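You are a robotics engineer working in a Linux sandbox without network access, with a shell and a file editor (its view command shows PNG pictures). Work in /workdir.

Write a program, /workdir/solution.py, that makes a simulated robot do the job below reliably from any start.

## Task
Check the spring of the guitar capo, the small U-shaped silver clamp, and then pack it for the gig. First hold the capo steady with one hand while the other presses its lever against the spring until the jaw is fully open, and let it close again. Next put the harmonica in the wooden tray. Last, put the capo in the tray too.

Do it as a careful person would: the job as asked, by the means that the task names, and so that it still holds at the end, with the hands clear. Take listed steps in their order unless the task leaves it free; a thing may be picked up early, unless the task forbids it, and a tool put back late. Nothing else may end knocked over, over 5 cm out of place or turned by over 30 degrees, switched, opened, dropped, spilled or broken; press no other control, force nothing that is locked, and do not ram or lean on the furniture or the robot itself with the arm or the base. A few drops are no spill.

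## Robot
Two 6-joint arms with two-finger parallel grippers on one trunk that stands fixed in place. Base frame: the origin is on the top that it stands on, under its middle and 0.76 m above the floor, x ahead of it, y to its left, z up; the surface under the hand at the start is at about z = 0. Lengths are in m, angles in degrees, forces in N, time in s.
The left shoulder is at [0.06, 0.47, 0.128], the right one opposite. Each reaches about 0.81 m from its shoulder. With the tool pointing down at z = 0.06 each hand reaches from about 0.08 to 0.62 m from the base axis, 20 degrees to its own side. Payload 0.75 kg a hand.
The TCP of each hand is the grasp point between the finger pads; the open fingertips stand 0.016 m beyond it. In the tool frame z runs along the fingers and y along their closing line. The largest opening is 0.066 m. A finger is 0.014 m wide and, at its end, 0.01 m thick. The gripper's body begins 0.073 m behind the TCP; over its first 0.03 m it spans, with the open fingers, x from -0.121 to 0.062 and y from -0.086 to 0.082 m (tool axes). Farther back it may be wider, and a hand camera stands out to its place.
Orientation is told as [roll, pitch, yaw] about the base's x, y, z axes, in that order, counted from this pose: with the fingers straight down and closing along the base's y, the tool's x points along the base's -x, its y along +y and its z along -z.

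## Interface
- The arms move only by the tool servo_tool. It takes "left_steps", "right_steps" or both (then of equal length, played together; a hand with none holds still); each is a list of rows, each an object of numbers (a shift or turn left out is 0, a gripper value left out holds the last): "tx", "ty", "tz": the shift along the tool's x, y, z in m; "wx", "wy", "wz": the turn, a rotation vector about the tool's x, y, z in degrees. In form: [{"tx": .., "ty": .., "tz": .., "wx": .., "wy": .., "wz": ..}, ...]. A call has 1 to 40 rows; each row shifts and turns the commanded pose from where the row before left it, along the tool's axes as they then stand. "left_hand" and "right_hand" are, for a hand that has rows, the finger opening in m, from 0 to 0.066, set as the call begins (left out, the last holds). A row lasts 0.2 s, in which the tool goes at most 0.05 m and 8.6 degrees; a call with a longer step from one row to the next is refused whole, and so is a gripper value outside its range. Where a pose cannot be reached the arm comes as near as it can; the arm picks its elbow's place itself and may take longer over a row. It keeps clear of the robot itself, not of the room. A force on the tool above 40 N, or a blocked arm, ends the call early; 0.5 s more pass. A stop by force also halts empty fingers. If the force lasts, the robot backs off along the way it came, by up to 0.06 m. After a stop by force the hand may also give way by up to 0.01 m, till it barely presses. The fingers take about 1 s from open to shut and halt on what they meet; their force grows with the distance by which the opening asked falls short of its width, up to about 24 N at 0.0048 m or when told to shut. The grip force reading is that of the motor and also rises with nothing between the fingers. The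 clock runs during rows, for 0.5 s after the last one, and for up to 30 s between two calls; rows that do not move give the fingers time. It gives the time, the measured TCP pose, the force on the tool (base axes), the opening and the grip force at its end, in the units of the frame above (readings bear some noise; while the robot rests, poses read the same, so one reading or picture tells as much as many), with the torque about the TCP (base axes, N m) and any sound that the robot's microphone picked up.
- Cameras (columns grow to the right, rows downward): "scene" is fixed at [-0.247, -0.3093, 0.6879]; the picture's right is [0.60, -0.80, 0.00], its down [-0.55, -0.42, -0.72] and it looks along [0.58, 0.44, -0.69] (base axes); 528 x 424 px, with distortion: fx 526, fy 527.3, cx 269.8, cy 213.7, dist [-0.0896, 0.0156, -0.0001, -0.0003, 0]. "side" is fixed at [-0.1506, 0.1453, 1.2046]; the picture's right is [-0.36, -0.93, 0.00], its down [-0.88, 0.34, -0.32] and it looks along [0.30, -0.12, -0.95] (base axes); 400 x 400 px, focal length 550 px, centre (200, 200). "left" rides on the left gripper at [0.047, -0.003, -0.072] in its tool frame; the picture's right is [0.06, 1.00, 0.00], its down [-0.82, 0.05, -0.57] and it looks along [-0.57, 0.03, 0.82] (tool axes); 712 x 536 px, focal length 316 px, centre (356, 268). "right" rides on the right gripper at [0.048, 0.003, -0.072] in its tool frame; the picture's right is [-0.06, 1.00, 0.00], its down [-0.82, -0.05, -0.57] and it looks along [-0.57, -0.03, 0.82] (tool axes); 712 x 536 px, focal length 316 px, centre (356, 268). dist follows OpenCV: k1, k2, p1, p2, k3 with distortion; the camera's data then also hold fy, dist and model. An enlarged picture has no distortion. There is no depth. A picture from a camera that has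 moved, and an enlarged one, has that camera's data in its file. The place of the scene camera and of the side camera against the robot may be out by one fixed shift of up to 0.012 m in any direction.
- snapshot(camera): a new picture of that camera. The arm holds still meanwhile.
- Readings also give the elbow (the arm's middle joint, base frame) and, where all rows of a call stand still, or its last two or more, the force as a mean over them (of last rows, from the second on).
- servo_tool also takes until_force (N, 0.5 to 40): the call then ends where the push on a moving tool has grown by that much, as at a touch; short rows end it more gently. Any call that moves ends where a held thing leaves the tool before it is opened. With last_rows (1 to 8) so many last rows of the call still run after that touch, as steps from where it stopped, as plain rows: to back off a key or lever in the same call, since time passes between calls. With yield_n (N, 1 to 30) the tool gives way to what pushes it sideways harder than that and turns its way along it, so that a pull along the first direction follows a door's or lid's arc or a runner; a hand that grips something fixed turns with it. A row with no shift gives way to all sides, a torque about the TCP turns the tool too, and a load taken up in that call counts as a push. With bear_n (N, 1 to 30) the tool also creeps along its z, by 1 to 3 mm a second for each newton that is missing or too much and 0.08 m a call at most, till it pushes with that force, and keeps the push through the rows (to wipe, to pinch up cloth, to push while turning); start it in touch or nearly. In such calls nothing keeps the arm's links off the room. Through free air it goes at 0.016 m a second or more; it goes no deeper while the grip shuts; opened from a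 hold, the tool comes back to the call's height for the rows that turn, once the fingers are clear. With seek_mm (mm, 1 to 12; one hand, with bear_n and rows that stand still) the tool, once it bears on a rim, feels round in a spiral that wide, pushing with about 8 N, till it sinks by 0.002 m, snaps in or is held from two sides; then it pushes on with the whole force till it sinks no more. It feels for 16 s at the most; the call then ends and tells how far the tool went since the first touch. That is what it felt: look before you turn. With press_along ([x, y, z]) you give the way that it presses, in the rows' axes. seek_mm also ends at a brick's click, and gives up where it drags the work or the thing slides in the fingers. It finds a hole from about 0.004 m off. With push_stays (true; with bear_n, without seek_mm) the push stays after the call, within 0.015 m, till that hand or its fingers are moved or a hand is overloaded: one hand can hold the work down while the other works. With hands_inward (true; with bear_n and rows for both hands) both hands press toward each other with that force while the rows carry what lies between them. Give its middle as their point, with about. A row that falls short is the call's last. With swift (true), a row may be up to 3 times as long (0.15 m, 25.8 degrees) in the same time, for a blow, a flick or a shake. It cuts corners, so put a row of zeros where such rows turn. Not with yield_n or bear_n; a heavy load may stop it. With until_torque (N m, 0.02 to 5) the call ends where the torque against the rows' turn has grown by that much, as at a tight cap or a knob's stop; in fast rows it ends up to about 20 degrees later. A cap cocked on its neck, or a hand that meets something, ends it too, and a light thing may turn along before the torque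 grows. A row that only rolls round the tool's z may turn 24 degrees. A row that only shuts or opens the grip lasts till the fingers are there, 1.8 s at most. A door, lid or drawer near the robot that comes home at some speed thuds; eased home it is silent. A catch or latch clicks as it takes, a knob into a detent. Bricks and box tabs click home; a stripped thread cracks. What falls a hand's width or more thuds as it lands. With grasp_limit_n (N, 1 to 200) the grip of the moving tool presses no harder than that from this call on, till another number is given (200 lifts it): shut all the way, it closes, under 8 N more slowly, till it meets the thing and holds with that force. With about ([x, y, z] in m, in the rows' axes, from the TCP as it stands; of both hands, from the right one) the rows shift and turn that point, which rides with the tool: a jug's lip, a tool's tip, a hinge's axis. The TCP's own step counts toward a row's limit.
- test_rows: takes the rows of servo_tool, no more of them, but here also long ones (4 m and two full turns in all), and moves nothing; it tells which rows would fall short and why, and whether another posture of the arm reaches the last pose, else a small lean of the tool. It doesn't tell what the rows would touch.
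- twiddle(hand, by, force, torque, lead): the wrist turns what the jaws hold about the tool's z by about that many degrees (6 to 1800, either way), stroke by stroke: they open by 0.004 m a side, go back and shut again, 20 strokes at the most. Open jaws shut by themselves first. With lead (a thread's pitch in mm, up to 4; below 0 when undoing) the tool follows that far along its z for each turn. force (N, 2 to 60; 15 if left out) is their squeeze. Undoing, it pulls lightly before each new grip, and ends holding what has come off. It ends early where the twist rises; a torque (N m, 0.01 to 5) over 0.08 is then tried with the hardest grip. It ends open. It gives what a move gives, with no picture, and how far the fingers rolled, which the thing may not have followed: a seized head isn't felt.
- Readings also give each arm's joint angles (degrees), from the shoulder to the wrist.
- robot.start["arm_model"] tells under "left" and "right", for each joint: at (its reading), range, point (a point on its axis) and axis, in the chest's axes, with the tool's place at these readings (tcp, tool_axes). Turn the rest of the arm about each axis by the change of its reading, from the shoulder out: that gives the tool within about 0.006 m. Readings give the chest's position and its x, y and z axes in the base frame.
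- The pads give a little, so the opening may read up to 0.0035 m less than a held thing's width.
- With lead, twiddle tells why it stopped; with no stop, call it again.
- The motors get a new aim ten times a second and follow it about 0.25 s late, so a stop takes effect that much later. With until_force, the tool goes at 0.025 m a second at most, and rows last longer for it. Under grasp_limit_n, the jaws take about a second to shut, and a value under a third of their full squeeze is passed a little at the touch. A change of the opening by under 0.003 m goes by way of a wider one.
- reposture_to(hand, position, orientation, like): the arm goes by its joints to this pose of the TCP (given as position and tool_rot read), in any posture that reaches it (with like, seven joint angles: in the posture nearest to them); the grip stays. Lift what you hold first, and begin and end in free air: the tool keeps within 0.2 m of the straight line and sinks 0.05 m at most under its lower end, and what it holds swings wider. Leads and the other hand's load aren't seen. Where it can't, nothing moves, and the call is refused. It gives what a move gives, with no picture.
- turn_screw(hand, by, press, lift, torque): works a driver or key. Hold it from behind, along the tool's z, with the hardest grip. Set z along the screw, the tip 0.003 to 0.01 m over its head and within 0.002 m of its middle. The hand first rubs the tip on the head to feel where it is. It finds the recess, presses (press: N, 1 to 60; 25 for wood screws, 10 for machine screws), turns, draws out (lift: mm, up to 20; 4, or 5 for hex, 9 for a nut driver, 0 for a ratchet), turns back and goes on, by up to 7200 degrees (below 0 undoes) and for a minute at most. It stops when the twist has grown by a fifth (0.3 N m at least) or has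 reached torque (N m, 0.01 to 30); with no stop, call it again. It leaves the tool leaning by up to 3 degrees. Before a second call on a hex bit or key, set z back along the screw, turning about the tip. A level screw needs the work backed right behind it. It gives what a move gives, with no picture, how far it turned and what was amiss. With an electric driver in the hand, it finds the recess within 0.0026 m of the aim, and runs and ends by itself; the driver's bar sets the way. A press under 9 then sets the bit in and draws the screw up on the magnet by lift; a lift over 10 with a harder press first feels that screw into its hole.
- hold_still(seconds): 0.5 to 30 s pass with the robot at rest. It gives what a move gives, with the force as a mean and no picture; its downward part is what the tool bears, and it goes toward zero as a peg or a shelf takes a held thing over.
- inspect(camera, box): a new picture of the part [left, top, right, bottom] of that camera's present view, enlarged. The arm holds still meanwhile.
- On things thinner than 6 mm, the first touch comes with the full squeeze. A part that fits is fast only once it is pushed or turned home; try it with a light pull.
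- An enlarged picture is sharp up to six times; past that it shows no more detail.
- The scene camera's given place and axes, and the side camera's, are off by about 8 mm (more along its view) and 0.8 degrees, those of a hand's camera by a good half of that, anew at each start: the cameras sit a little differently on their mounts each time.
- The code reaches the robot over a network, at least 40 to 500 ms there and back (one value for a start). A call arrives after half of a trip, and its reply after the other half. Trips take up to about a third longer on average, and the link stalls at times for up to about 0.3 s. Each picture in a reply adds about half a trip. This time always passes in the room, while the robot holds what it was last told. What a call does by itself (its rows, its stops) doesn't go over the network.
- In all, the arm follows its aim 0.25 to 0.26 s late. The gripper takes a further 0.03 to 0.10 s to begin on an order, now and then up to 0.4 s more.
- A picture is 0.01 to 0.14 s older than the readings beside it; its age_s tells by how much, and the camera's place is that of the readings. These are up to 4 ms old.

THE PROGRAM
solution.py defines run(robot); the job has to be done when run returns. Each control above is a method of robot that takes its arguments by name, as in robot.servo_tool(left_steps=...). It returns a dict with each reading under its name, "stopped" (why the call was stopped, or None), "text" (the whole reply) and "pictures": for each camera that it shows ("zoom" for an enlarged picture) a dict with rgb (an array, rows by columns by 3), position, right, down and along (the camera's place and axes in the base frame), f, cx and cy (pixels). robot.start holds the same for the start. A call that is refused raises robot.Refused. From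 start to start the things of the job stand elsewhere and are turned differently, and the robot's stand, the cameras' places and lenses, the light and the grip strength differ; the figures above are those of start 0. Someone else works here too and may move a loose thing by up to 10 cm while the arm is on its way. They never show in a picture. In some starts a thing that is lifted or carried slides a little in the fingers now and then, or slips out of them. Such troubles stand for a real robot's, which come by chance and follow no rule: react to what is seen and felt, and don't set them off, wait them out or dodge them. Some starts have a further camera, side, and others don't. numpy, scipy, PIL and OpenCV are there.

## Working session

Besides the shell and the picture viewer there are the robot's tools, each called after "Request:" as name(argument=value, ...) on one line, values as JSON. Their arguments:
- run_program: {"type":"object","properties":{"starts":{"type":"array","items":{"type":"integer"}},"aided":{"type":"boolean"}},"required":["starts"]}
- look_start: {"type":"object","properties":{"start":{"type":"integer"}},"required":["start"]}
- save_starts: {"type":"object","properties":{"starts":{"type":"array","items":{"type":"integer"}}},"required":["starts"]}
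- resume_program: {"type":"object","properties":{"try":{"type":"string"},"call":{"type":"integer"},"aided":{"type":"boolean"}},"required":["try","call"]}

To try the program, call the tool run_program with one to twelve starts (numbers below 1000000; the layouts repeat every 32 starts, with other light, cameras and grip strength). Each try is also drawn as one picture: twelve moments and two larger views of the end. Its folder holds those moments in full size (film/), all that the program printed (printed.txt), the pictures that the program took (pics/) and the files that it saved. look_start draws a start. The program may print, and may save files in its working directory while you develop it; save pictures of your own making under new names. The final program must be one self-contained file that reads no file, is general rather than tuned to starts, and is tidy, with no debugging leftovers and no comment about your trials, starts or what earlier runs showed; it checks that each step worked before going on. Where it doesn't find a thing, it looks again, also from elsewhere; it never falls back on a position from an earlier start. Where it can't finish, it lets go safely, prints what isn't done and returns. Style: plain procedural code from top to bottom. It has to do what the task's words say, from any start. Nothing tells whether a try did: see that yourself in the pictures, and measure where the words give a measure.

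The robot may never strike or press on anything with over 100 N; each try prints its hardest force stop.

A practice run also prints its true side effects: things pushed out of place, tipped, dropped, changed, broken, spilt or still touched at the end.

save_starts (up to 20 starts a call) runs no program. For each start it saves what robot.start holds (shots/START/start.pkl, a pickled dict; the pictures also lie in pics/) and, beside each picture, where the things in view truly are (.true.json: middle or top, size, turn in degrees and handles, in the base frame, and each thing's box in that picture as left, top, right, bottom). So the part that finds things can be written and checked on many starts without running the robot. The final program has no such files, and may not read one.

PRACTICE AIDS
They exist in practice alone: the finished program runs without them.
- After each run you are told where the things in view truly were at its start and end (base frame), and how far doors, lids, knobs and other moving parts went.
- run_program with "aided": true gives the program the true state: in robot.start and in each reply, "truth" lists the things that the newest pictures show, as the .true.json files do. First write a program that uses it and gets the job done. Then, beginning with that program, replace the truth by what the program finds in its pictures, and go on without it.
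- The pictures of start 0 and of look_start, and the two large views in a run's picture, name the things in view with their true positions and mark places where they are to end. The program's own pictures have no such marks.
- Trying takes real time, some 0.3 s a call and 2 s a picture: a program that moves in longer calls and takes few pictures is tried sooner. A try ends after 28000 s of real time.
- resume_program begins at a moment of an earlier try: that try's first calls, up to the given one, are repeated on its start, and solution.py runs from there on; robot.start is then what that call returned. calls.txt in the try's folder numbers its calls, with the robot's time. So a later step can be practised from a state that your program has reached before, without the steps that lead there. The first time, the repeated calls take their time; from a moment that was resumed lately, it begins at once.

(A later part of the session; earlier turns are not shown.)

```bash
cd /workdir && cat dev/job.py dev/dbg.py
```

```text
# ---------------------------------------------------------------- checking the spring

LIFTED_CAPO = dict(CAPO, tint=None)  # in the air its metal mirrors the table, so any edge counts
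JAW_STOP = 25.0  # degrees, with the jaw fully open
PRESENTED = tool_frame([0.41, -0.06, 0.13], [0, 72, -90])
STAND_BY = tool_frame([0.36, 0.17, 0.2], [0, 0, -90])
PRESS = frame([-0.0135, -0.0008, 0.0098], [0, 30, 0]) @ frame(-TIP)  # the left fingertips just inside the U


def jaw_angle():
    """The jaw's angle in degrees as the holding hand's camera shows it; None if it does not."""
    if not holding("right"):
        return None
    _, angle, match, _ = best_fit(look("right"), LIFTED_CAPO, [tool("right") @ state["right"]["held"]],
                                  [0.002] * 3 + [0.04, 0.06, 0.04, 0.06], FINE, np.radians(np.arange(0, 26, 5)))
    return np.degrees(angle) if match > 0.8 else None


def well_held():
    """Whether the capo sits about square in the fingers, with the tips well down on its bar."""
    grip = inv(state["right"]["held"])
    x, y, z = apply(grip, TIP)
    askew = np.linalg.norm(untwist(tool_frame([0, 0, 0], [0, 0, 0]) @ upright(grip))[3:])
    return np.degrees(askew) < 20 and -0.003 < x < 0.021 and y > 0.008 and z < 0.009


def present_capo():
    """Hold the capo out to the left hand, open end up; if it sits askew, set it down and grip it anew."""
    for _ in range(7):
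        if not pick_up("right", CAPO):
            return False
        if well_held():
            rise("right", 0.08)
            if holding("right"):
                settle("right", PRESENTED, 0.006, stride=0.018)
                steady("right")
            if measure_held("right") and well_held():
                return True
        if holding("right"):
            rise("right", 0.07)
        if carry("right", BENCH, 0.05):
            set_down("right", BENCH)
    return False


def face_capo(aim):
    """Bring the left fingers before the capo's U by their own camera and shut them; gives the capo's pose, or None."""
    capo = tool("right") @ state["right"]["held"]
    move("left", STAND_BY, stride=0.035, opening=0.066)
    for back, count, step in ((0.062, 4, 0.009), (0.035, 1, 0.004)):
        if not settle("left", upright(capo @ aim) @ frame([0, 0, -back]), 0.003, tries=3):
            return None
        view, grid = look("left"), step * np.arange(-count, count + 1)
        spread = [0.002 + 0.7 * step] * 3 + [0.03] * 3 + [1e-6]
        guesses = [shifted(capo, view["camera"][:3, :2] @ [x, y]) for x in grid for y in grid]
        capo = best_fit(view, LIFTED_CAPO, guesses, spread, FINE[:2])[0]
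        guesses = [shifted(capo, z * view["camera"][:3, 2]) for z in grid]
        capo, _, match, _ = best_fit(view, LIFTED_CAPO, guesses, spread, FINE)
        if match < 0.8 or (reading("left", "opening") > 0.003 and shut("left") > 0.003):
            return None
    return capo if measure_held("right") and well_held() else None


def enter_capo(capo, aim):
    """Push the shut left fingers into the U; gives the capo's pose once they are seen inside, or None.

    They only just fit, so where they butt on it, try again a little to one side."""
    offset = shifted(capo, -tool("right")[:3, 3])  # the capo moves along when the holding arm gives way

    def goal(side, back):
        return upright(shifted(offset, tool("right")[:3, 3]) @ aim) @ frame([0, side, -back])

    def miss(side, back):
        return (inv(goal(side, back)) @ tool("left"))[:3, 3]

    def see():
        expected = shifted(offset, tool("right")[:3, 3])
        guesses = [expected @ turned(np.eye(4), np.array([0.011, 0, 0.006]), [0, tilt, 0]) for tilt in (0, 0.1, 0.2)]
        seen, _, match, _ = best_fit(look("left"), LIFTED_CAPO, guesses, [0.002] * 3 + [0.03] * 3 + [1e-6], FINE)
        offset[:] = shifted(seen if match > 0.85 else expected, -tool("right")[:3, 3])
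        return shifted(offset, tool("right")[:3, 3])

    for side in np.array([0, -1, 1, 0, 2, -2, 1, -1, 3, -3]) * 0.0009:
        if not (holding("right") and settle("left", goal(side, 0.018), 0.002, tries=2)):
            break
        see()
        for _ in range(5):
            if np.all(np.abs(miss(side, 0.018)) < [0.002, 0.0007, 0.002]):
                break
            move("left", goal(side, 0.018))
        if move("left", goal(side, 0), stride=0.008) and miss(side, 0)[2] > -0.005:
            settle("left", goal(side, 0), 0.0025, tries=2)
            capo = see()
            if apply(inv(capo) @ tool("left"), TIP)[2] > 0.0065:
                return capo
    return None


def press_lever():
    """Part the left fingers so that one presses the lever to its stop, then ease it back; False if it fell short."""
    inside = tool("left") @ mirror(state["right"]["held"])

    def part_fingers(opening, back=0.0):
        along = frame([0, -np.clip(opening - 0.01, 0, 0.02) / 2, -back])
        send({"left": [inverse("left", upright(inside @ along), joints("left")) + LEAD_STILL] * 5}, opening)
        return reading("left", "opening")

    width, stalls, opened = 0.0, 0, False
    for asked in [0.008, 0.014, *np.arange(0.02, 0.048, 0.0033)]:
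        before, width = width, part_fingers(asked)
        if asked > 0.017 and asked - width < 0.001:  # no spring to be felt: the finger is off the lever
            return False
        if asked > 0.021 and width - before < 0.0017:
            stalls += 1
            opened = (jaw_angle() or 0) > JAW_STOP - 2 * min(stalls, 3)  # the more it is felt, the less need be seen
        if opened or not holding("right"):
            break
    for asked in np.linspace(width, 0.008, 4):
        part_fingers(asked, 0.003)
    shut("left")
    return opened


def leave_capo(capo):
    """Slide the shut left fingers out of the U's open end, a pull that cannot tip the capo; work them if they stick."""
    goal = shifted(tool("left"), -0.025 * capo[:3, 0])
    for _ in range(4):
        move("left", goal, stride=0.005)
        if (tool("left") - goal)[:3, 3] @ capo[:3, 0] < 0.008:
            return
        move("left", tool("left"))
        set_fingers("left", 0.008)
        shut("left")


def check_spring():
    for shift in (0, 0.002, 0, 0.004, -0.002, 0.002):
        if not holding("right"):
            park("left")
        if not present_capo():
            return False
        aim, opened = shifted(PRESS, [shift, 0, 0]), False
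        capo = face_capo(aim)
        if capo is not None:
            capo = enter_capo(capo, aim)
        if capo is not None:
            opened = press_lever()
            if reading("left", "opening") < 0.004:
                leave_capo(capo)
        move("left", tool("left") @ frame([0, 0, -0.05]), stride=0.012)
        closed = (jaw_angle() or 0) < 8
        move("left", STAND_BY, stride=0.035)
        if opened and closed:
            return True
    return False


# ---------------------------------------------------------------- packing

FLOOR = 0.006  # the height of the tray's floor
CARRY = 0.06  # a thing this far above the floor clears the tray's rim
HARMONICA_PLACE = frame([-0.028, 0.002, FLOOR], [0, 0, 33])  # in the tray's axes; leaves a corner for the capo


def find_tray(hand):
    tray = search(hand, TRAY)
    if tray is not None:
        state["tray"] = nearest_turn(tray, np.eye(4))
    return tray is not None


def tray_is_there(hand, place):
    """Correct the tray's place from over its corner, with the wrist turned as it will be; False if it does not show."""
    tray = state["tray"]
    over = tool_for(hand, tray @ place, CARRY)
    ahead, corner = -over[:3, 0] * [1, 1, 0], apply(tray, np.sign(place[:3, 3]) * [0.1, 0.065, 0])
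    if not carry(hand, shifted(tray @ place, ahead * (0.02 + (corner - over[:3, 3]) @ ahead)), CARRY):
        return False
    tray = spot(look_past(hand), TRAY, tray[:2, 3], 0.05, tray)
    if tray is not None:
        state["tray"] = nearest_turn(tray, np.eye(4))
    return tray is not None


def capo_place():
    """The place on the tray's floor with the most room for the capo and the fingers around it."""
    grip = inv(state["right"]["held"])
    points = np.vstack([apply(grip, finger_points(0.023))] + [box_points(span, 3) for span, _ in CAPO["blocks"]])
    points = apply(mirror(grip), points)
    shifts = np.mgrid[-0.06:0.061:0.004, -0.036:0.037:0.004, FLOOR:1].reshape(3, -1).T
    far = np.linalg.norm(apply(state["tray"], shifts) - state["right"]["points"][1], axis=1)
    options = []
    for yaw in range(-40, 141, 10):
        placed = apply(frame(turn=[0, 0, yaw]), points) + shifts[:, None]
        merit = room(placed) - 0.1 * np.maximum(far - 0.57, 0) - 1e-5 * abs(yaw - 50)
        options.append((merit.max(), yaw, shifts[merit.argmax()]))
    _, yaw, shift = max(options)
    return frame(shift, [0, 0, yaw])


def harmonica_place():
    grip = inv(state["left"]["held"])
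    return nearest_turn(HARMONICA_PLACE, grip @ tool_frame([0, 0, 0], [0, 0, 0]))


def put_in_tray(hand, choose_place):
    """Set the held thing down at the chosen place in the tray's axes; False if it slips or stays held."""
    for _ in range(3):
        rise(hand, 0.095)
        if not holding(hand):
            break
        place = choose_place()
        if tray_is_there(hand, place):
            target = state["tray"] @ place
            if carry(hand, target, CARRY, 0.003) and measure_held(hand) and set_down(hand, target):
                return True
        if not (holding(hand) and find_tray(hand)):
            break
    return False


def seen_in_tray(hand, shape):
    """The pose in the tray's axes at which a thing lies inside it; None if it is not seen there."""
    for shift, turn, height in ((0.0, 0, 0.21), (0.03, 25, 0.19), (0.02, -25, 0.25)):
        x, y = state["tray"][:2, 3]
        view = look_down(hand, x + shift, y, INWARD[hand] + turn, height)
        tray = spot(view, TRAY, (x, y), 0.13)
        if tray is None:
            continue
        state["tray"] = nearest_turn(tray, np.eye(4))
        pose = spot(view, shape, tray[:2, 3], 0.08)
        if pose is not None:
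            inside = inv(state["tray"]) @ pose
            outline = apply(inside, np.vstack([box_points(span, 2) for span, _ in shape["blocks"]]))
            if np.all(np.abs(outline[:, :2]) < [0.096, 0.061]):
                state[shape["name"]] = pose
                return frame([*inside[:2, 3], FLOOR], [0, 0, heading(inside)])
    return None


def pack(hand, shape, choose_place):
    """Put a thing in the tray and see that it lies there; if it slips on the way, pick it up and set it down anew."""
    for _ in range(7):
        if not pick_up(hand, shape):
            break
        if put_in_tray(hand, choose_place):
            pose = seen_in_tray(hand, shape)
            if pose is not None:
                return pose
    return None if holding(hand) else seen_in_tray(hand, shape)


def pack_harmonica():
    carry("right", BENCH, 0.03)
    if not find_tray("left"):
        return False
    state["packed"] = pack("left", HARMONICA, harmonica_place)
    return state["packed"] is not None


def pack_capo():
    park("left")
    return pack("right", CAPO, capo_place) is not None


def let_go():
    """Set down whatever is still held, and take both hands away."""
    for hand, x, y in (("left", 0.38, 0.22), ("right", *BENCH[:2, 3])):
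        if holding(hand):
            place = frame([x, y, 0], [0, 0, heading(tool(hand) @ state[hand]["held"])])
            rise(hand, 0.09)
            if carry(hand, place, CARRY):
                set_down(hand, place)
        park(hand)


def run(robot):
    set_up(robot)
    for hand in ("left", "right"):
        calibrate(hand, robot.start["pictures"][hand])
    steps = [("check the capo's spring", check_spring), ("put the harmonica in the tray", pack_harmonica),
             ("put the capo in the tray", pack_capo)]
    try:
        park("right")
        find_tray("left")
        while steps and steps[0][1]():
            steps.pop(0)
    except robot.Refused as refusal:
        print("A call was refused:", refusal)
    try:
        let_go()
    except robot.Refused as refusal:
        print("A call was refused:", refusal)
    print("Not done: " + "; ".join(name for name, _ in steps) if steps else "All done.")

import pickle, time
np.set_printoptions(precision=4, suppress=True, linewidth=220)
LOG = []; DEPTH = [0]
def log(*a):
    with open('log.txt', 'a') as f: print('%6.1f' % state['readings']['t'], ' ' * DEPTH[0], *a, file=f)
def ps(p):
    if isinstance(p, np.ndarray) and p.shape == (4, 4):
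        return '(%.1f %.1f %.1f | %.1f %.1f %.1f)' % (*(p[:3, 3] * 1000), *Rotation.from_matrix(upright(p)[:3, :3]).as_euler('xyz', degrees=True)) + ' M' * int(np.linalg.det(p) < 0)
    if isinstance(p, dict): return p.get('name', 'view')
    if isinstance(p, float): return '%.4f' % p
    if isinstance(p, (list, tuple)) or callable(p): return '..'
    return str(p)
def true(name):
    for x in state.get('truth', []):
        if x['name'] == name and (name != 'capo jaw' or 'now' in x): return x
def look(hand):
    r = state['robot'].snapshot(camera=hand)
    for x in r.get('truth', []):
        state['truth'] = [x] + [y for y in state.get('truth', []) if not (y['name'] == x['name'] and ('centre' in y) == ('centre' in x))]
    LOG.append(dict(tag=str(len(LOG)), hand=hand, pic=r['pictures'][hand], fits=[], correction=state[hand]['correction'], thing=state[hand]['thing'], held=state[hand].get('held'),
                    readings={k: v for k, v in state['readings'].items() if k not in ('pictures', 'text', 'truth')}, truth=list(r.get('truth', []))))
    view = hand_view(hand, r['pictures'][hand]); view['log'] = len(LOG) - 1
    return view
_best_fit = best_fit
def best_fit(view, shape, guesses, spread, *a, **k):
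    r = _best_fit(view, shape, guesses, spread, *a, **k)
    LOG[view['log']]['fits'].append((shape, guesses, spread, r))
    t = true(dict(capo='guitar capo', harmonica='harmonica', tray='wooden tray')[shape['name']]); j = true('capo jaw')
    log('FIT', view['log'], shape['name'], ps(r[0]), 'jaw %.1f m %.2f s %.2f' % (np.degrees(r[1]), r[2], r[3]),
        *(['TIP', np.round(1e3 * apply(inv(r[0]) @ tool('left'), TIP), 1)] if shape['name'] == 'capo' and LOG[view['log']]['hand'] == 'left' else []),
        *(['TRUE', t.get('centre'), t.get('yaw'), j and j['now']] if t else []))
    return r
_move = move
def move(hand, goal, *a, **k):
    ok = _move(hand, goal, *a, **k)
    log('move', hand, np.round(goal[:3, 3] * 1000).astype(int), 'err', np.round((tool(hand)[:3, 3] - goal[:3, 3]) * 1000, 1), '%.1f' % np.degrees(np.linalg.norm(untwist(inv(goal) @ tool(hand))[3:])), 'F', np.round(reading(hand, 'ft_force')).astype(int), 'open', reading(hand, 'opening'), 'R', np.round((tool('right')[:3, 3] - PRESENTED[:3, 3]) * 1e3, 1) if hand == 'left' and tool('right')[2, 2] > -0.6 else '')
    return ok
def hull(hand, q):
    pose = forward(hand, q)[0]
    body = np.vstack([box_points(np.array([[-0.121, -0.03, -0.11], [0.0, 0.03, -0.073]]), 5), box_points(np.array([[-0.035, -0.086, -0.11], [0.04, 0.082, -0.073]]), 5), box_points(np.array([[-0.04, -0.04, -0.23], [0.04, 0.04, -0.11]]), 4)])
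    arm = state[hand]; P = np.eye(4); pts = []
    for axis, point, turn in zip(arm['axes'], arm['points'], np.radians(q - arm['at'])):
        pts.append(apply(P, point)); link = twist(np.r_[0, 0, 0, axis * turn]); link[:3, 3] = point - link[:3, :3] @ point; P = P @ link
    links = np.vstack([np.linspace(pts[1], pts[2], 10), np.linspace(pts[2], apply(pose, WRIST), 12)])
    tips = apply(pose, box_points(np.array([[-0.01, -0.045, -0.06], [0.01, 0.045, -0.03]]), 3))
    return np.vstack([np.c_[apply(pose, body), np.zeros(len(body))], np.c_[links, np.full(len(links), 0.04)], np.c_[tips, np.zeros(len(tips))]])
def gap(hand, commands):
    other = 'left' if hand == 'right' else 'right'
    b = hull(other, joints(other)); best = 9; low = 9
    for q in commands[::2] + commands[-1:]:
        a = hull(hand, q); best = min(best, (np.linalg.norm(a[:, None, :3] - b[:, :3], axis=2) - a[:, 3:] - b[:, 3]).min()); low = min(low, (a[:-27, 2] - a[:-27, 3]).min())
    if best < 0.05 or low < 0.03: log('GAP', hand, '%.0f low %.0f' % (best * 1e3, low * 1e3))
_send = send
def send(paths, opening=None):
    for h in paths: gap(h, paths[h])
    ok = _send(paths, opening)
    if not ok: log('STOPPED', state['readings']['stopped'])
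    for h in paths:
        if opening is not None and abs(opening - state[h].get('asked', -1)) > 1e-6:
            state[h]['asked'] = opening; log('fingers', h, '%.4f' % opening, reading(h, 'opening'), reading(h, 'finger_force'))
    for line in state['readings']['text'].split('\n'):
        if 'sound' in line or 'thud' in line or 'heard' in line: log('SOUND', line)
    return ok
_touch = touch_down
def touch_down(hand):
    p = tool(hand); _touch(hand)
    log('TOUCH', hand, np.round(p[:3, 3] * 1e3, 1), np.round((tool(hand)[:3, 3] - p[:3, 3]) * 1e3, 1), np.round(reading(hand, 'ft_force')), reading(hand, 'opening'), state['readings']['stopped'])
def traced(name):
    f = globals()[name]
    def g(*a, **k):
        log('>', name, *map(ps, a)); DEPTH[0] += 1
        r = f(*a, **k)
        DEPTH[0] -= 1
        log('<', name, ps(r), *(['held', ps(inv(state[a[0]]['held']))] if name == 'measure_held' else []))
        return r
    globals()[name] = g
for _n in 'search come_down measure_held pick_up set_down jaw_angle present_capo face_capo enter_capo leave_capo press_lever check_spring tray_is_there capo_place put_in_tray seen_in_tray pack let_go choose_grip'.split():
    if _n in globals(): traced(_n)
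_run = run
def run(robot):
    t0 = time.time()
    try: _run(robot)
    finally:
        for l in LOG: l['pic'] = dict(l['pic'], rgb=cv2.imencode('.png', l['pic']['rgb'])[1])
        pickle.dump(LOG, open('log.pkl', 'wb')); log('END real %.0f s' % (time.time() - t0), 'cal', state['left'].get('calibrated'), state['right'].get('calibrated'))
```

```bash
cd /workdir && cat dev/vision.py dev/models.py dev/find.py
```

```text
# ---------------------------------------------------------------- pictures

GREY = np.array([1.0, -0.7, -0.3])  # on log RGB: low on metal, rubber and plastic, high on the table


def view_of(picture, correction=np.eye(4)):
    """A picture as log colours, with its camera's pose and a mask of the pixels to trust."""
    camera = frame(picture["position"])
    camera[:3, :3] = Rotation.from_matrix(np.c_[picture["right"], picture["down"], picture["along"]]).as_matrix()
    colours = np.log(cv2.GaussianBlur(picture["rgb"].astype(np.float32), (0, 0), 0.7) + 6)
    return dict(camera=camera @ correction, f=picture["f"], centre=np.array([picture["cx"], picture["cy"]]) - 0.5,
                colours=colours, clear=np.ones(colours.shape[:2], np.float32))


def project(view, points):
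    local = apply(inv(view["camera"]), points)
    return view["centre"] + view["f"] * local[..., :2] / np.maximum(local[..., 2:], 0.004)


def sample(image, pixels):
    flat = np.clip(pixels, -1e4, 1e4).reshape(len(pixels), -1, 2).astype(np.float32)
    values = cv2.remap(image, flat, None, cv2.INTER_LINEAR)
    return values.reshape(pixels.shape[:-1] + image.shape[2:])


def split(begin, end, outward, weight, length):
    """Cut an edge into pieces: rows of middle, half extent, outward direction and weights."""
    count = max(1, int(round(np.linalg.norm(end - begin) / length)))
    return [np.r_[begin + (end - begin) * (i + 0.5) / count, (end - begin) / count / 2, outward, weight]
            for i in range(count)]


def evidence(view, pose, pieces, tint, blur, reach):
    """How much each piece of edge looks like one, at offsets (pixels) across its predicted place."""
    middle = project(view, apply(pose, pieces[:, :3]))
    half = project(view, apply(pose, pieces[:, :3] + pieces[:, 3:6])) - middle
    across = half[:, ::-1] * [1, -1] / (np.linalg.norm(half, axis=1, keepdims=True) + 1e-9)
    outward = project(view, apply(pose, pieces[:, :3] + 0.001 * pieces[:, 6:9])) - middle
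    across *= np.where(np.sum(across * outward, axis=1, keepdims=True) < 0, -1, 1)
    offsets = np.arange(-reach, reach + 0.25, 0.5)
    pixels = (middle[:, None, None] + offsets[:, None, None] * across[:, None, None]
              + np.linspace(-0.85, 0.85, 7)[:, None] * half[:, None, None])
    profile = sample(view["colours"], pixels).mean(axis=2)
    clear = minimum_filter1d(sample(view["clear"], pixels).min(axis=2), int(4 * blur) + 3, axis=1) > 0.99
    step = gaussian_filter1d(profile, 2 * blur, axis=1, order=1, mode="nearest") * 2 * np.hypot(blur, 1) * 2.5
    light = step.mean(axis=2) / 0.25
    if tint is None:
        strength = (pieces[:, 9:10] + pieces[:, 10:11]) * np.minimum(np.log1p((step @ GREY / 0.06) ** 2 + light ** 2), 2)
    else:
        strength = pieces[:, 9:10] * np.log1p(np.maximum(step @ tint / 0.06, 0) ** 2) + pieces[:, 10:11] * np.log1p(light ** 2)
    return strength, clear, middle, across


def fit(view, edges, pose, spread, tint, blurs, bend=0.0):
    """Fit a model's edges to a picture, from coarse to fine.

    edges(eye, bend) lists the pieces seen from a point. spread is how far the model may be from the
    given pose (shift, rotation, own joint), and blurs the scales (m) to work at. Gives the pose, the
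    joint's angle, the share of visible edges that match, and the share of edges that are visible."""
    random = np.random.default_rng(0)
    spread, change = np.array(spread, float), np.zeros(7)
    for stage, blur in enumerate(blurs):
        here, angle = pose @ twist(change), bend + change[6]
        eye = apply(inv(here), view["camera"][:3, 3])
        pieces = edges(eye, angle)
        blur = max(0.6, blur * view["f"] / np.linalg.norm(eye - pieces[:, :3].mean(axis=0)))
        reach = int(6 * blur + 4)
        strength, clear, middle, across = evidence(view, here, pieces, tint, blur, reach)
        if not clear[:, 2 * reach].any():
            return here, angle, 0.0, 0.0
        table = np.where(clear, strength, 0.6 * strength[:, 2 * reach][clear[:, 2 * reach]].mean())
        table[~clear[:, 2 * reach]] = 0
        table[:, [0, -1]] = 0
        points = [apply(pose @ twist(change + 1e-4 * np.eye(7)[k]), pieces[:, :3]) for k in range(6)]
        points.append(apply(here, pieces[:, :3] + 1e-4 * pieces[:, 11:14] if pieces.shape[1] > 11 else pieces[:, :3]))
        slope = np.sum((project(view, np.array(points)) - middle) * across, axis=2) / 1e-4
        seen = slope[:, clear[:, 2 * reach]]
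        scatter = inv(seen @ seen.T / seen.shape[1] / (1.2 * blur) ** 2 + np.diag(spread ** -2))
        mean = np.zeros(7)
        for _ in range(7):
            trials = mean + random.standard_normal((1000, 7)) @ np.linalg.cholesky(scatter).T
            index = np.clip(np.rint(2 * (trials @ slope + reach)).astype(int), 0, 4 * reach)
            scores = table[np.arange(len(table)), index].sum(axis=1) - (((change + trials) / spread) ** 2).sum(axis=1)
            best = trials[np.argsort(-scores)[:60]]
            scatter = 0.75 * (best - mean).T @ (best - mean) / len(best) + 0.25 * scatter
            mean = best.mean(axis=0)
        change += mean
    here, angle = pose @ twist(change), bend + change[6]
    pieces = edges(apply(inv(here), view["camera"][:3, 3]), angle)
    strength, clear, _, _ = evidence(view, here, pieces, tint, blur, reach)
    weight, clear = pieces[:, 9:11].sum(axis=1), clear[:, 2 * reach]
    near = strength[:, 2 * reach - 2:2 * reach + 3].max(axis=1)
    match = np.minimum(near, weight) @ clear / max(weight @ clear, 1e-9)
    return here, angle, match, weight @ clear / weight.sum()

# ---------------------------------------------------------------- shapes

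TIP = np.array([0.0036, 0.0, 0.0165])  # the middle of a fingertip's edge, in tool axes, with the hand shut


def finger_corners(opening, side):
    """A wedge-shaped finger: back, pad's near side, tip's two corners, pad's far side."""
    corners = [[0.0111, 0.014, -0.03], [0.0111, 0.0028, -0.03], [0.0051, 0, 0], [-0.0051, 0, 0], [-0.0222, 0.0046, -0.05]]
    return TIP + (np.array(corners) + [0, opening / 2, 0]) * [1, side, 1]


def finger_edges(opening):
    pieces = []
    for side in (-1, 1):
        back, pad, near, far, root = finger_corners(opening, side)
        pieces += split(back, near, [0, side, 0], [0.6, 0.4], 0.005) + split(pad, near, [0, side, 0], [0.3, 0.4], 0.005)
        pieces += split(near, far, [0, 0, 1], [1.5, 1.5], 0.0033) + split(far, root, [-1, 0, 0], [1, 1], 0.006)
    return np.array(pieces)


def block(x, y, z, moves=False):
    """A box from its spans in mm; moves tells whether it turns with the capo's jaw."""
    return np.array([x, y, z]).T / 1000, moves


PIVOT = np.array([0.027, -0.0156, 0.0])
# holds: where the fingertips go (x, y, z in mm), the hand's yaw, and how much less welcome that hold is.
CAPO = dict(
    name="capo", top=0.0115, tall=0.012, piece=0.006, turns=360, faces=(1, -1), tint=GREY, match=0.72, opening=0.02,
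    blocks=[block((-32.5, 30.7), (12.3, 19.3), (1.7, 10.3)), block((-31, 25), (9.3, 12.3), (2.2, 9.8)),
            block((25.2, 32.8), (-19.8, 14.5), (1.7, 10.3)), block((-22, 24), (-18.6, -12.1), (1.7, 10.3), True),
            block((-20, 10.5), (-12.1, -9.6), (2.2, 9.8), True)],
    holds=[(8, 14.3, 1, 0, 0), (-4, 14.3, 1, 180, 7), (0, -14.1, 1, 0, 8), (0, -14.1, 1, 180, 8),
           (29, -1, 1, 90, 8), (29, -1, 1, -90, 8)])
HARMONICA = dict(
    name="harmonica", top=0.014, tall=0.021, piece=0.009, turns=180, faces=(1,), tint=GREY, match=0.74, opening=0.042,
    blocks=[block((-50, 50), (-12.6, 12.6), (10, 17))],
    holds=[(x, 0, 8, yaw, abs(x) / 8) for x in (-24, -12, 0, 12, 24) for yaw in (0, 180)])
TRAY = dict(name="tray", top=0.045, tall=0.045, piece=0.018, turns=180, faces=(1,), tint=GREY, match=0.72, blocks=[
    block((-100, 100), (-65, 65), (0, 45))])
WALLS = [block(x, y, (0, 45))[0] for x, y in (((-100, 100), (-65, -58)), ((-100, 100), (58, 65)),
                                              ((-100, -93), (-65, 65)), ((93, 100), (-65, 65)))]


def jaw_frame(angle):
    return frame(PIVOT) @ twist([0, 0, 0, 0, 0, angle]) @ frame(-PIVOT)


def block_edges(shape, eye, angle):
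    """The pieces of a shape's edges that show from a point; those against the background count most."""
    places = [jaw_frame(angle) if moves else np.eye(4) for _, moves in shape["blocks"]]
    rows = []
    for (span, moves), place in zip(shape["blocks"], places):
        facing = np.array([[-1], [1]]) * (apply(inv(place), eye) - span) > 0
        for axis, one, two in np.ndindex(3, 2, 2):
            a, b = (axis + 1) % 3, (axis + 2) % 3
            if not (facing[one, a] or facing[two, b]):
                continue
            ends, outward = span.copy(), np.zeros(3)
            ends[:, a], ends[:, b] = span[one, a], span[two, b]
            outward[a], outward[b] = 2 * one - 1, 2 * two - 1
            weight = [1.0, 0.6] if outward[2] * eye[2] >= 0 else [0.4, 0.2]
            if facing[one, a] and facing[two, b]:
                outward[2], weight = 0, [0.4, 0.4] if outward[2] else [0.0, 0.1]
            for row in split(*apply(place, ends), place[:3, :3] @ outward, weight, shape["piece"]):
                rows.append(np.r_[row, moves * np.cross([0, 0, 1], row[:3] - PIVOT)])
    rows = np.array(rows)
    hidden = np.zeros(len(rows), bool)
    for (span, _), place in zip(shape["blocks"], places):
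        origin = apply(inv(place), eye)
        rays = apply(inv(place), rows[:, :3] + 0.0003 * (rows[:, 6:9] + [0, 0, 0.5 * np.sign(eye[2])])) - origin
        passes = (span[:, None] - origin) / (rays + 1e-12)
        enter, leave = passes.min(axis=0).max(axis=1), passes.max(axis=0).min(axis=1)
        hidden |= (enter < leave) & (enter < 1)
        rows[enter < leave, 9] = 0
    return rows[~hidden]


def box_points(span, count):
    return np.stack(np.meshgrid(*np.linspace(*span, count).T), axis=-1).reshape(-1, 3)


def finger_points(opening):
    """Points on the backs of both fingers, in tool axes."""
    return np.array([TIP + [wide * 0.0051 + slope * back, side * (opening / 2 + 0.47 * back), -back]
                     for side in (-1, 1) for wide, slope in ((1, 0.2), (-1, -0.34)) for back in np.arange(0, 0.055, 0.005)])


def clearance(points, pose, spans):
    """How far each set of points stays from some boxes; below zero where it enters one."""
    local = apply(inv(pose), points)
    return np.min([np.maximum(low - local, local - high).max(axis=-1).min(axis=-1) for low, high in spans], axis=0)

# ---------------------------------------------------------------- finding things

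LYING = [0.012, 0.012, 0.012, 0.05, 0.05, 0.15, 1e-6]  # how far a thing on the table may be from its guess
FINE = (0.25, 0.12, 0.06)  # the scales for a fit from a good guess, as shares of a piece of edge


def calibrate(hand, picture):
    """Set the hand camera's place so that the fingertips lie where the picture shows them."""
    view, pieces = view_of(picture), finger_edges(reading(hand, "opening"))
    fits = []
    for shift in np.r_[np.zeros((1, 3)), np.eye(3), -np.eye(3)] * 0.006:
        fits.append(fit(view, lambda eye, angle: pieces, tool(hand) @ frame(shift), [0.005] * 3 + [0.008] * 3 + [1e-6],
                        GREY, [0.0016, 0.0008, 0.0004, 0.0002]))
    pose, _, match, _ = max(fits, key=lambda found: found[2])
    if match > state[hand].get("calibrated", 0):
        state[hand].update(calibrated=match, correction=inv(view["camera"]) @ tool(hand) @ inv(pose) @ view["camera"])


def hand_view(hand, picture):
    """A hand camera's picture with the fingers masked out."""
    view = dict(view_of(picture, state[hand]["correction"]), tip=apply(tool(hand), TIP))
    for side in (-1, 1):
        back, _, near, far, root = finger_corners(reading(hand, "opening"), side)
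        outline = [near, far, root + 0.4 * (root - far), back, back + [0.002, side * 0.1, -0.035],
                   root + [0, side * 0.1, -0.02]]
        hull = cv2.convexHull(project(view, apply(tool(hand), outline)).astype(np.int32))
        cv2.fillConvexPoly(view["clear"], hull, 0)
    view["clear"] = cv2.erode(view["clear"], np.ones((5, 5)))
    return view


def candidates(view, shape, face, centre, radius, count=4):
    """Places on the table around a point where the picture looks most like the shape seen from above."""
    cell = shape["piece"] / 4
    pieces = block_edges(shape, np.array([0, 0, 10.0]), 0)
    pieces = pieces[(pieces[:, 9] > 0.5) & (np.abs(pieces[:, 5]) < 1e-6)]
    rim = int(np.abs(pieces[:, :2]).max() / cell) + 2
    size = int(radius / cell) + rim
    grid = np.mgrid[-size:size + 1, -size:size + 1, :1][..., 0].transpose(1, 2, 0) * cell
    found = []
    for yaw in np.arange(0, shape["turns"], 6):
        plane = frame([centre[0], centre[1], shape["top"]], [0, 0, yaw]) @ np.diag([1, face, 1, 1])
        pixels = project(view, apply(plane, grid))
        colours = sample(view["colours"], pixels)
        flat = np.dstack([colours @ shape["tint"] / 0.06, colours.mean(axis=2) / 0.25]).astype(np.float32)
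        clear = cv2.erode(sample(view["clear"], pixels), np.ones((5, 5))) > 0.99
        strength = {}
        for axis in (0, 1):
            step = cv2.GaussianBlur(flat, (0, 0), sigmaX=(2.0, 0.8)[axis], sigmaY=(0.8, 2.0)[axis])
            step = 2.5 * np.gradient(step, axis=axis)
            for sign in (-1, 1):
                value = np.log1p(np.maximum(sign * step[..., 0], 0) ** 2) + 0.4 * np.log1p(step[..., 1] ** 2)
                strength[axis, sign] = cv2.dilate(np.minimum(value, 2.0) * clear, np.ones((2, 2)))
        score = np.zeros((2 * (size - rim) + 1,) * 2, np.float32)
        for piece in pieces:
            axis, (i, j) = int(abs(piece[7]) > abs(piece[6])), rim + np.rint(piece[:2] / cell).astype(int)
            score += strength[axis, int(np.sign(piece[6 + axis]))][i:i + len(score), j:j + len(score)]
        peaks = np.argwhere(score == cv2.dilate(score, np.ones((9, 9))))
        for i, j in peaks[np.argsort(-score[tuple(peaks.T)])[:count]]:
            found.append((score[i, j] / len(pieces), plane @ frame(grid[i + rim, j + rim] - [0, 0, shape["top"]])))
    chosen = []
    for score, pose in sorted(found, key=lambda entry: -entry[0]):
        apart = [untwist(inv(other) @ pose) for other in chosen]
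        if len(chosen) < count and all(np.linalg.norm(a[:3]) > 2 * shape["piece"] or 0.4 < abs(a[5]) for a in apart):
            chosen.append(pose)
    return chosen


def wood(view):
    """The view reduced to two colours: the tray's, which is yellower than the table's, and all others."""
    colours = cv2.GaussianBlur(view["colours"], (0, 0), 1.0)
    red, yellow = colours @ [1, -1, 0], colours @ [-0.75, 1.75, -1]
    excess = yellow - np.percentile(yellow[view["clear"] > 0], 20)
    mask = np.clip((excess - 0.06) / 0.1, 0, 1) * (red > 0) * (red < 0.6)
    return dict(view, colours=(mask[..., None] * [-0.095, 0.095, 0]).astype(np.float32))


def refine(view, shape, pose, spread, scales, angle):
    blurs = [scale * shape["piece"] for scale in scales]
    return fit(view, lambda eye, bend: block_edges(shape, eye, bend), pose, spread, shape["tint"], blurs, angle)


def best_fit(view, shape, guesses, spread, scales=(0.5, *FINE), angles=(0.0,)):
    fits = [refine(view, shape, pose, spread, scales, angle) for pose in guesses for angle in angles]
    return max(fits, key=lambda found: found[2] * min(1, found[3] / 0.5))


def look(hand):
    return hand_view(hand, state["robot"].snapshot(camera=hand)["pictures"][hand])


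def look_past(hand):
    """A look with the thing in the hand masked out as well."""
    view = look(hand)
    if state[hand]["thing"]:
        for span, _ in state[hand]["thing"]["blocks"]:
            corners = box_points(span + [[-0.003], [0.003]], 2)
            hull = cv2.convexHull(project(view, apply(tool(hand) @ state[hand]["held"], corners)).astype(np.int32))
            cv2.fillConvexPoly(view["clear"], hull, 0)
    return view


def level(view, pose):
    """Lay a fitted pose flat. Its tilt is the hand's own; from afar, trust the table's height over the picture's."""
    pose = turned(pose, view["tip"], np.cross(pose[:3, 2], [0, 0, 1]))
    ray = pose[:3, 3] - view["camera"][:3, 3]
    doubt = np.interp(np.linalg.norm(ray), [0.06, 0.25], [0, 1])
    return frame(pose[:3, 3] - ray / ray[2] * doubt * pose[2, 3], [0, 0, heading(pose)]) @ mirror(pose)


def spot(view, shape, centre, radius, expected=None, margin=0.0):
    """Where the picture shows the shape lying around a point, best of all where it is expected; None if nowhere."""
    view = wood(view) if shape is TRAY else view
    guesses = [pose for face in shape["faces"] for pose in candidates(view, shape, face, centre, radius)]
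    pose, _, match, seen = best_fit(view, shape, guesses, LYING)
    if expected is not None:
        guesses = [expected @ frame([0, shift * shape["piece"], 0]) for shift in (0, -0.4, 0.4)]
        near = best_fit(view, shape, guesses, np.multiply(LYING, 0.5), (0.2, 0.1, 0.06))
        if near[2] + 0.06 > match:
            pose, match, seen = near[0], near[2] + 0.06, near[3]
    found = match > shape["match"] + margin and seen > (0.15 if shape is TRAY else 0.4)
    return level(view, pose) if found else None
```

```bash
cd /workdir && diff dev_035/job.py dev/job.py; diff dev_035/pick.py dev/pick.py; diff dev_035/find.py dev/find.py; cat rep.py pe.py t44.py t45.py ed.py lib.py v.py; ls runs
```

```text
8c8
< PRESS = frame([-0.0135, -0.001, 0.0098], [0, 30, 0]) @ frame(-TIP)  # the left fingertips just inside the U
---
> PRESS = frame([-0.0135, -0.0008, 0.0098], [0, 30, 0]) @ frame(-TIP)  # the left fingertips just inside the U
16c16
<                                   [0.002] * 3 + [0.04, 0.06, 0.04, 0.06], (0.25, 0.12, 0.06), np.radians(np.arange(0, 26, 5)))
---
>                                   [0.002] * 3 + [0.04, 0.06, 0.04, 0.06], FINE, np.radians(np.arange(0, 26, 5)))
48c48
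<     """Bring the shut left fingers before the capo's U by their own camera; gives the capo's pose, or None."""
---
>     """Bring the left fingers before the capo's U by their own camera and shut them; gives the capo's pose, or None."""
51,52c51,52
<     for back, count, step in ((0.062, 4, 0.009), (0.035, 1, 0.004), (0.018, 0, 0)):
<         if not settle("left", upright(capo @ aim) @ frame([0, 0, -back]), 0.003 if count else 0.002, tries=3):
---
>     for back, count, step in ((0.062, 4, 0.009), (0.035, 1, 0.004)):
>         if not settle("left", upright(capo @ aim) @ frame([0, 0, -back]), 0.003, tries=3):
55d54
<         guesses = [shifted(capo, view["camera"][:3, :2] @ [x, y]) for x in grid for y in grid]
57c56,57
<         capo = best_fit(view, LIFTED_CAPO, guesses, spread, (0.25, 0.12))[0]
---
>         guesses = [shifted(capo, view["camera"][:3, :2] @ [x, y]) for x in grid for y in grid]
>         capo = best_fit(view, LIFTED_CAPO, guesses, spread, FINE[:2])[0]
59c59
<         capo, _, match, _ = best_fit(view, LIFTED_CAPO, guesses, spread, (0.25, 0.12, 0.06))
---
>         capo, _, match, _ = best_fit(view, LIFTED_CAPO, guesses, spread, FINE)
65,67c65,69
< def enter_capo(inside):
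<     """Push the shut left fingers into the U. They only just fit, so where they butt on it, try a little to one side."""
<     holder = tool("right")[:3, 3]
---
> def enter_capo(capo, aim):
>     """Push the shut left fingers into the U; gives the capo's pose once they are seen inside, or None.
> 
>     They only just fit, so where they butt on it, try again a little to one side."""
>     offset = shifted(capo, -tool("right")[:3, 3])  # the capo moves along when the holding arm gives way
70c72,75
<         return shifted(inside, tool("right")[:3, 3] - holder) @ frame([0, side, -back])
---
>         return upright(shifted(offset, tool("right")[:3, 3]) @ aim) @ frame([0, side, -back])
> 
>     def miss(side, back):
>         return (inv(goal(side, back)) @ tool("left"))[:3, 3]
72c77,87
<     for side in np.array([0, 1, -1, 0, 2, -2, 1, -1, 3, -3]) * 0.0009:
---
>     def see():
>         expected = shifted(offset, tool("right")[:3, 3])
>         guesses = [expected @ turned(np.eye(4), np.array([0.011, 0, 0.006]), [0, tilt, 0]) for tilt in (0, 0.1, 0.2)]
>         seen, _, match, _ = best_fit(look("left"), LIFTED_CAPO, guesses, [0.002] * 3 + [0.03] * 3 + [1e-6], FINE)
>         offset[:] = shifted(seen if match > 0.85 else expected, -tool("right")[:3, 3])
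>         return shifted(offset, tool("right")[:3, 3])
> 
>     for side in np.array([0, -1, 1, 0, 2, -2, 1, -1, 3, -3]) * 0.0009:
>         if not (holding("right") and settle("left", goal(side, 0.018), 0.002, tries=2)):
>             break
>         see()
74,76c89
<             move("left", goal(side, 0.018))
<             miss = (inv(goal(side, 0.018)) @ tool("left"))[:3, 3]
<             if np.all(np.abs(miss) < [0.002, 0.0007, 0.002]):
---
>             if np.all(np.abs(miss(side, 0.018)) < [0.002, 0.0007, 0.002]):
78,82c91,97
<         if move("left", goal(side, 0), stride=0.008) and (inv(goal(side, 0)) @ tool("left"))[2, 3] > -0.0055:
<             return settle("left", goal(side, 0), 0.0025, tries=2)
<         if not holding("right"):
<             break
<     return False
---
>             move("left", goal(side, 0.018))
>         if move("left", goal(side, 0), stride=0.008) and miss(side, 0)[2] > -0.005:
>             settle("left", goal(side, 0), 0.0025, tries=2)
>             capo = see()
>             if apply(inv(capo) @ tool("left"), TIP)[2] > 0.0065:
>                 return capo
>     return None
130c145,147
<         if capo is not None and enter_capo(upright(capo @ aim)):
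---
>         if capo is not None:
>             capo = enter_capo(capo, aim)
>         if capo is not None:
156,157c173,174
< def tray_is_there(hand):
<     """Carry the held thing over the tray and correct the tray's place from there; False if it does not show."""
---
> def tray_is_there(hand, place):
>     """Correct the tray's place from over its corner, with the wrist turned as it will be; False if it does not show."""
159,160c176,178
<     over = tray @ frame([0.01, 0, FLOOR], [0, 0, INWARD[hand]]) @ tool_frame([-0.025, 0, 0], [0, 0, 0]) @ state[hand]["held"]
<     if not carry(hand, frame([*over[:2, 3], FLOOR], [0, 0, heading(over)]), CARRY):
---
>     over = tool_for(hand, tray @ place, CARRY)
>     ahead, corner = -over[:3, 0] * [1, 1, 0], apply(tray, np.sign(place[:3, 3]) * [0.1, 0.065, 0])
>     if not carry(hand, shifted(tray @ place, ahead * (0.02 + (corner - over[:3, 3]) @ ahead)), CARRY):
162c180
<     tray = spot(look_past(hand), TRAY, tray[:2, 3], 0.04, tray)
---
>     tray = spot(look_past(hand), TRAY, tray[:2, 3], 0.05, tray)
189,190c207,208
< def put_in_tray(hand, place):
<     """Set the held thing down in the tray, where place() tells in the tray's axes; False if it slips or stays held."""
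---
> def put_in_tray(hand, choose_place):
>     """Set the held thing down at the chosen place in the tray's axes; False if it slips or stays held."""
193,194c211,215
<         if holding(hand) and tray_is_there(hand) and measure_held(hand):
<             target = state["tray"] @ place()
---
>         if not holding(hand):
>             break
>         place = choose_place()
>         if tray_is_there(hand, place):
>             target = state["tray"] @ place
221c242
< def pack(hand, shape, place):
---
> def pack(hand, shape, choose_place):
226c247
<         if put_in_tray(hand, place):
---
>         if put_in_tray(hand, choose_place):
10c10
< BENCH = frame([0.41, -0.12, 0.0], [0, 0, 0])  # free table in front of the right arm
---
> BENCH = frame([0.42, -0.18, 0.0])  # free table in front of the right arm
4a5
> FINE = (0.25, 0.12, 0.06)  # the scales for a fit from a good guess, as shares of a piece of edge
78c79
< def refine(view, shape, pose, spread, scales=(0.5, 0.25, 0.12, 0.06), angle=0.0):
---
> def refine(view, shape, pose, spread, scales, angle):
83c84
< def best_fit(view, shape, guesses, spread, scales=(0.5, 0.25, 0.12, 0.06), angles=(0.0,)):
---
> def best_fit(view, shape, guesses, spread, scales=(0.5, *FINE), angles=(0.0,)):
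import sys,glob,re,os
for d in sorted(glob.glob('runs/%s_*'%sys.argv[1]),key=lambda x:int(x.split('start')[1])):
    if not os.path.exists(d+'/log.txt'): continue
    T=open(d+'/log.txt').read().split('\n');c=lambda k:sum(k in l for l in T)
    print(d,'| t',T[-2].split()[0],'search',c('> search'),'downF',c('< come_down False'),'enter',c('> enter_capo'),'enterF',c('< enter_capo None'),'trayF',c('< tray_is_there False'),'setdown',c('> set_down'),'seenF',c('< seen_in_tray None'),'jaw',[l.split()[-1][:4] for l in T if '< jaw_angle' in l])
    m={}
    for l in T:
        r=re.search(r'FIT \d+ (\w+).* m ([\d.]+) s ([\d.]+)',l)
        if r: m.setdefault(r[1],[]).append(r[2][1:] if r[2][0]=='0' else '1')
    print('   m',*['%s:%s'%(k[0],' '.join(sorted(v)[:3])) for k,v in m.items()],'| in tray',*[' '.join(l.split()[3:5]+l.split()[-1:]) for l in T if '< seen_in_tray (' in l])
    on=False;w=[]
    for l in T:
        if '> press_lever' in l: on=True
        if on and 'fingers left' in l: w.append((float(l.split()[3]),float(l.split()[4])))
        if '< press_lever' in l:
            on=False
            if w: print('   press first %.1f max %.1f/%.1f last %.1f/%.1f'%tuple(1e3*x for x in (w[0][1],max(w)[1],max(w)[0],w[-2][1],w[-2][0])),end='')
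            w=[]
    h=[(l.split()[0],re.findall(r'[-\d.]+',l.split('held (')[1])) for l in T if '< measure_held' in l]
    print('  held x/z/tilt',*['%.0f/%.0f/%.0f'%(float(v[0]),float(v[2]),float(v[4])) for t,v in h])
    for l in T:
        if 'STOPPED' in l: print('   ',' '.join(l.split())[:110])
import sys,re,glob
for d in sorted(glob.glob('runs/%s_*'%sys.argv[1]),key=lambda x:int(x.split('start')[1])):
    ent=on=False;print(d[5:],end=' ')
    for l in open(d+'/log.txt'):
        if '> enter_capo' in l: ent=True;print('\n   E',end=' ');n=0
        if '< enter_capo' in l: ent=False;print('None' if 'None' in l else 'in',end=' ')
        if ent and 'FIT' in l:
            t=[float(x) for x in re.search(r'TIP \[(.*?)\]',l)[1].split()];p=re.search(r'\| (\S+) (\S+) ',l)[2]
            print('[%.0f %.1f %.0f p%.0f m%s]'%(*t,float(p),re.search(r' m \d(\S+)',l)[1]) if t[2]>-2 else '%.0f'%float(p),end=' ')
        if '> press_lever' in l: on=True
        if on and 'fingers left' in l and float(l.split()[3])>.0225: print('%.0f/%.0f'%tuple(1e3*float(x) for x in l.split()[3:5]),end=' ')
        if '< jaw' in l: print('A='+l.split()[-1][:4],end=' ')
        if 'STOPPED' in l: print('STOP',l.split()[0],end=' ')
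        if '< face_capo None' in l: print(l.split()[0],'FACE None',end=' ')
        if '< press_lever' in l: on=False;print(l.split()[-1],end=' ')
    print()
import re,glob,numpy as np,sys
from scipy.spatial.transform import Rotation as R
for d in sorted(glob.glob('runs/03[35]_*')):
    ent=False
    for l in open(d+'/log.txt'):
        if '> enter_capo' in l:
            ent=True;rows=[];v=[float(x) for x in re.findall(r'[-\d.]+',l.split('(')[1])]
            z=R.from_euler('xyz',v[3:6],degrees=True).as_matrix()[:,2];p0=np.array(v[:3])
        if ent and 'move left' in l:
            g,e,F,r=[np.array([float(x) for x in s.split()]) for s in re.findall(r'\[(.*?)\]',l)]
            rows.append((g,e,r))
        if '< enter_capo' in l:
            ent=False;r0=rows[0][2];out=[]
            for g,e,r in rows:
                if -(g-p0-(r-r0))@z>=12: rb=r
                else: out.append('%.1f/%.1f'%(-(g+e-p0-(r-r0))@z,np.linalg.norm(r-rb)))
            print(d[5:],*out)
import re,glob,numpy as np
for d in sorted(glob.glob('runs/03[356]_*')):
    last={};pick={};out=[]
    for l in open(d+'/log.txt'):
        r=re.search(r'move (\w+) \[(.*?)\] err \[(.*?)\]',l)
        if r: last[r[1]]=float(r[2].split()[2])+float(r[3].split()[2]);h=r[1]
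        if '< come_down True' in l: pick[h]=last[h]
        r=re.search(r'TOUCH (\w+) \[(.*?)\] \[(.*?)\]',l)
        if r: out.append('%s %.0f>%.0f(%.0f)'%(r[1][0],pick[r[1]],float(r[2].split()[2])+float(r[3].split()[2]),float(r[3].split()[2])))
    print(d[5:].replace('start',''),*out,end=' | ')
def sub(f,*pairs):
    s=open(f).read()
    for a,b in pairs:
        assert s.count(a)==1,(f,a,s.count(a))
        s=s.replace(a,b)
    open(f,'w').write(s)
def between(f,a,b,new):
    s=open(f).read();i=s.index(a);j=s.index(b,i) if b else len(s);open(f,'w').write(s[:i]+new+s[j:])
import pickle,glob,os,time
for _f in ('motion','vision','models','find','pick','job'):
    if os.path.exists(f'/workdir/dev/{_f}.py'): exec(open(f'/workdir/dev/{_f}.py').read())
np.set_printoptions(precision=4,suppress=True,linewidth=200)
from mont import mont
def draw(rgb,view,pose,pieces,col=(0,255,0),k=1,im=None,gamma=0.7):
    if im is None: im=cv2.resize((255*(rgb[...,::-1]/255.)**gamma).astype(np.uint8),None,fx=k,fy=k,interpolation=cv2.INTER_CUBIC)
    a=(project(view,apply(pose,pieces[:,:3]-0.6*pieces[:,3:6]))+.5)*k-.5;b=(project(view,apply(pose,pieces[:,:3]+0.6*pieces[:,3:6]))+.5)*k-.5
    for p,q in zip(a,b): cv2.line(im,tuple(np.int32(np.clip(p,-1e4,1e4)*16).tolist()),tuple(np.int32(np.clip(q,-1e4,1e4)*16).tolist()),col,1,cv2.LINE_AA,4)
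    return im
def crop(im,c,r):
    im=cv2.copyMakeBorder(im,r,r,r,r,0);u=int(np.clip(c[0],0,im.shape[1]-2*r));v=int(np.clip(c[1],0,im.shape[0]-2*r));return im[v:v+2*r,u:u+2*r]
def tool_of(r,h): return tool_frame(r[h+'_position'],r[h+'_tool_rot'])
def load(run):
    L=pickle.load(open(run+'/log.pkl','rb'));state.update(left={},right={})
    for l in L:
        if 'correction' not in state[l['hand']]: state['readings']=l['readings'];calibrate(l['hand'],l['pic'])
    for l in L: state['readings']=l['readings'];l['view']=hand_view(l['hand'],l['pic'])
    return L
def tr(l,name):
    for x in l['truth']:
        if x['name']==name and 'centre' in x: return frame(x['centre'][:2]+[0],[0,0,x['yaw']])
NAMES={'capo':'guitar capo','harmonica':'harmonica','tray':'wooden tray'}
def show(l,shape,pose,angle=0,r=110,k=2,col=(0,255,0)):
    v=l['view'];p=block_edges(shape,apply(inv(pose),v['camera'][:3,3]),angle)
    im=draw(l['pic']['rgb'],v,pose,p,col,k);return crop(im,project(v,pose[:3,3])*k,r*k)
def load2(run):
    L=pickle.load(open(run+'/log.pkl','rb'));state.update(left={},right={})
    for l in L:
        if l['pic']['rgb'].ndim<3: l['pic']['rgb']=cv2.imdecode(l['pic']['rgb'],1)
    for l in L: state['readings']=l['readings'];state[l['hand']]['correction']=l['correction'];l['view']=hand_view(l['hand'],l['pic'])
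    return L
def drawfit(l,k=1,gamma=.6,best=None):
    v=l['view'];im=cv2.resize((255*(l['pic']['rgb'][...,::-1]/255.)**gamma).astype(np.uint8),None,fx=k,fy=k,interpolation=cv2.INTER_CUBIC)
    if l['fits']:
      for sh,_,_,r in l['fits']:
        im=draw(None,v,r[0],block_edges(sh,apply(inv(r[0]),v['camera'][:3,3]),r[1]),k=k,im=im)
    return im
import sys
exec(open('lib.py').read())
L=load2(sys.argv[1]); idx=eval(sys.argv[2]) if len(sys.argv)>2 else range(len(L))
cols=int(sys.argv[3]) if len(sys.argv)>3 else 2; w=int(sys.argv[4]) if len(sys.argv)>4 else 712
mont([drawfit(L[i]) for i in idx],'pics/m.png',cols,w,[f"{i%len(L)} {L[i]['hand']}" for i in idx])
003_start0
004_start4
005_start1
005_start2
005_start3
006_start11
006_start14
006_start23
006_start24
006_start7
007_start0
008_start0
009_start0
010_start0
011_start0
012_start0
013_start0
014_start0
015_start0
016_start0
016_start2
017_start13
017_start18
017_start2
017_start23
018_start13
018_start18
018_start23
018_start5
018_start6
018_start8
019_start8
020_start14
020_start17
020_start2
020_start3
020_start6
020_start8
021_start6
022_start6
023_start6
024_start10
024_start9
025_start10
026_start10
027_start10
027_start14
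027_start2
027_start8
028_start10
028_start14
028_start2
028_start8
029_start8
030_start8
031_start8
032_start10
032_start14
033_start10
033_start12
033_start14
033_start15
033_start16
033_start19
033_start20
033_start21
034_start12
034_start16
034_start20
034_start21
035_start12
035_start22
035_start25
035_start26
035_start27
035_start28
035_start29
035_start30
035_start31
035_start6
036_start26
036_start27
036_start31
036_start38
036_start6
036_start63
```

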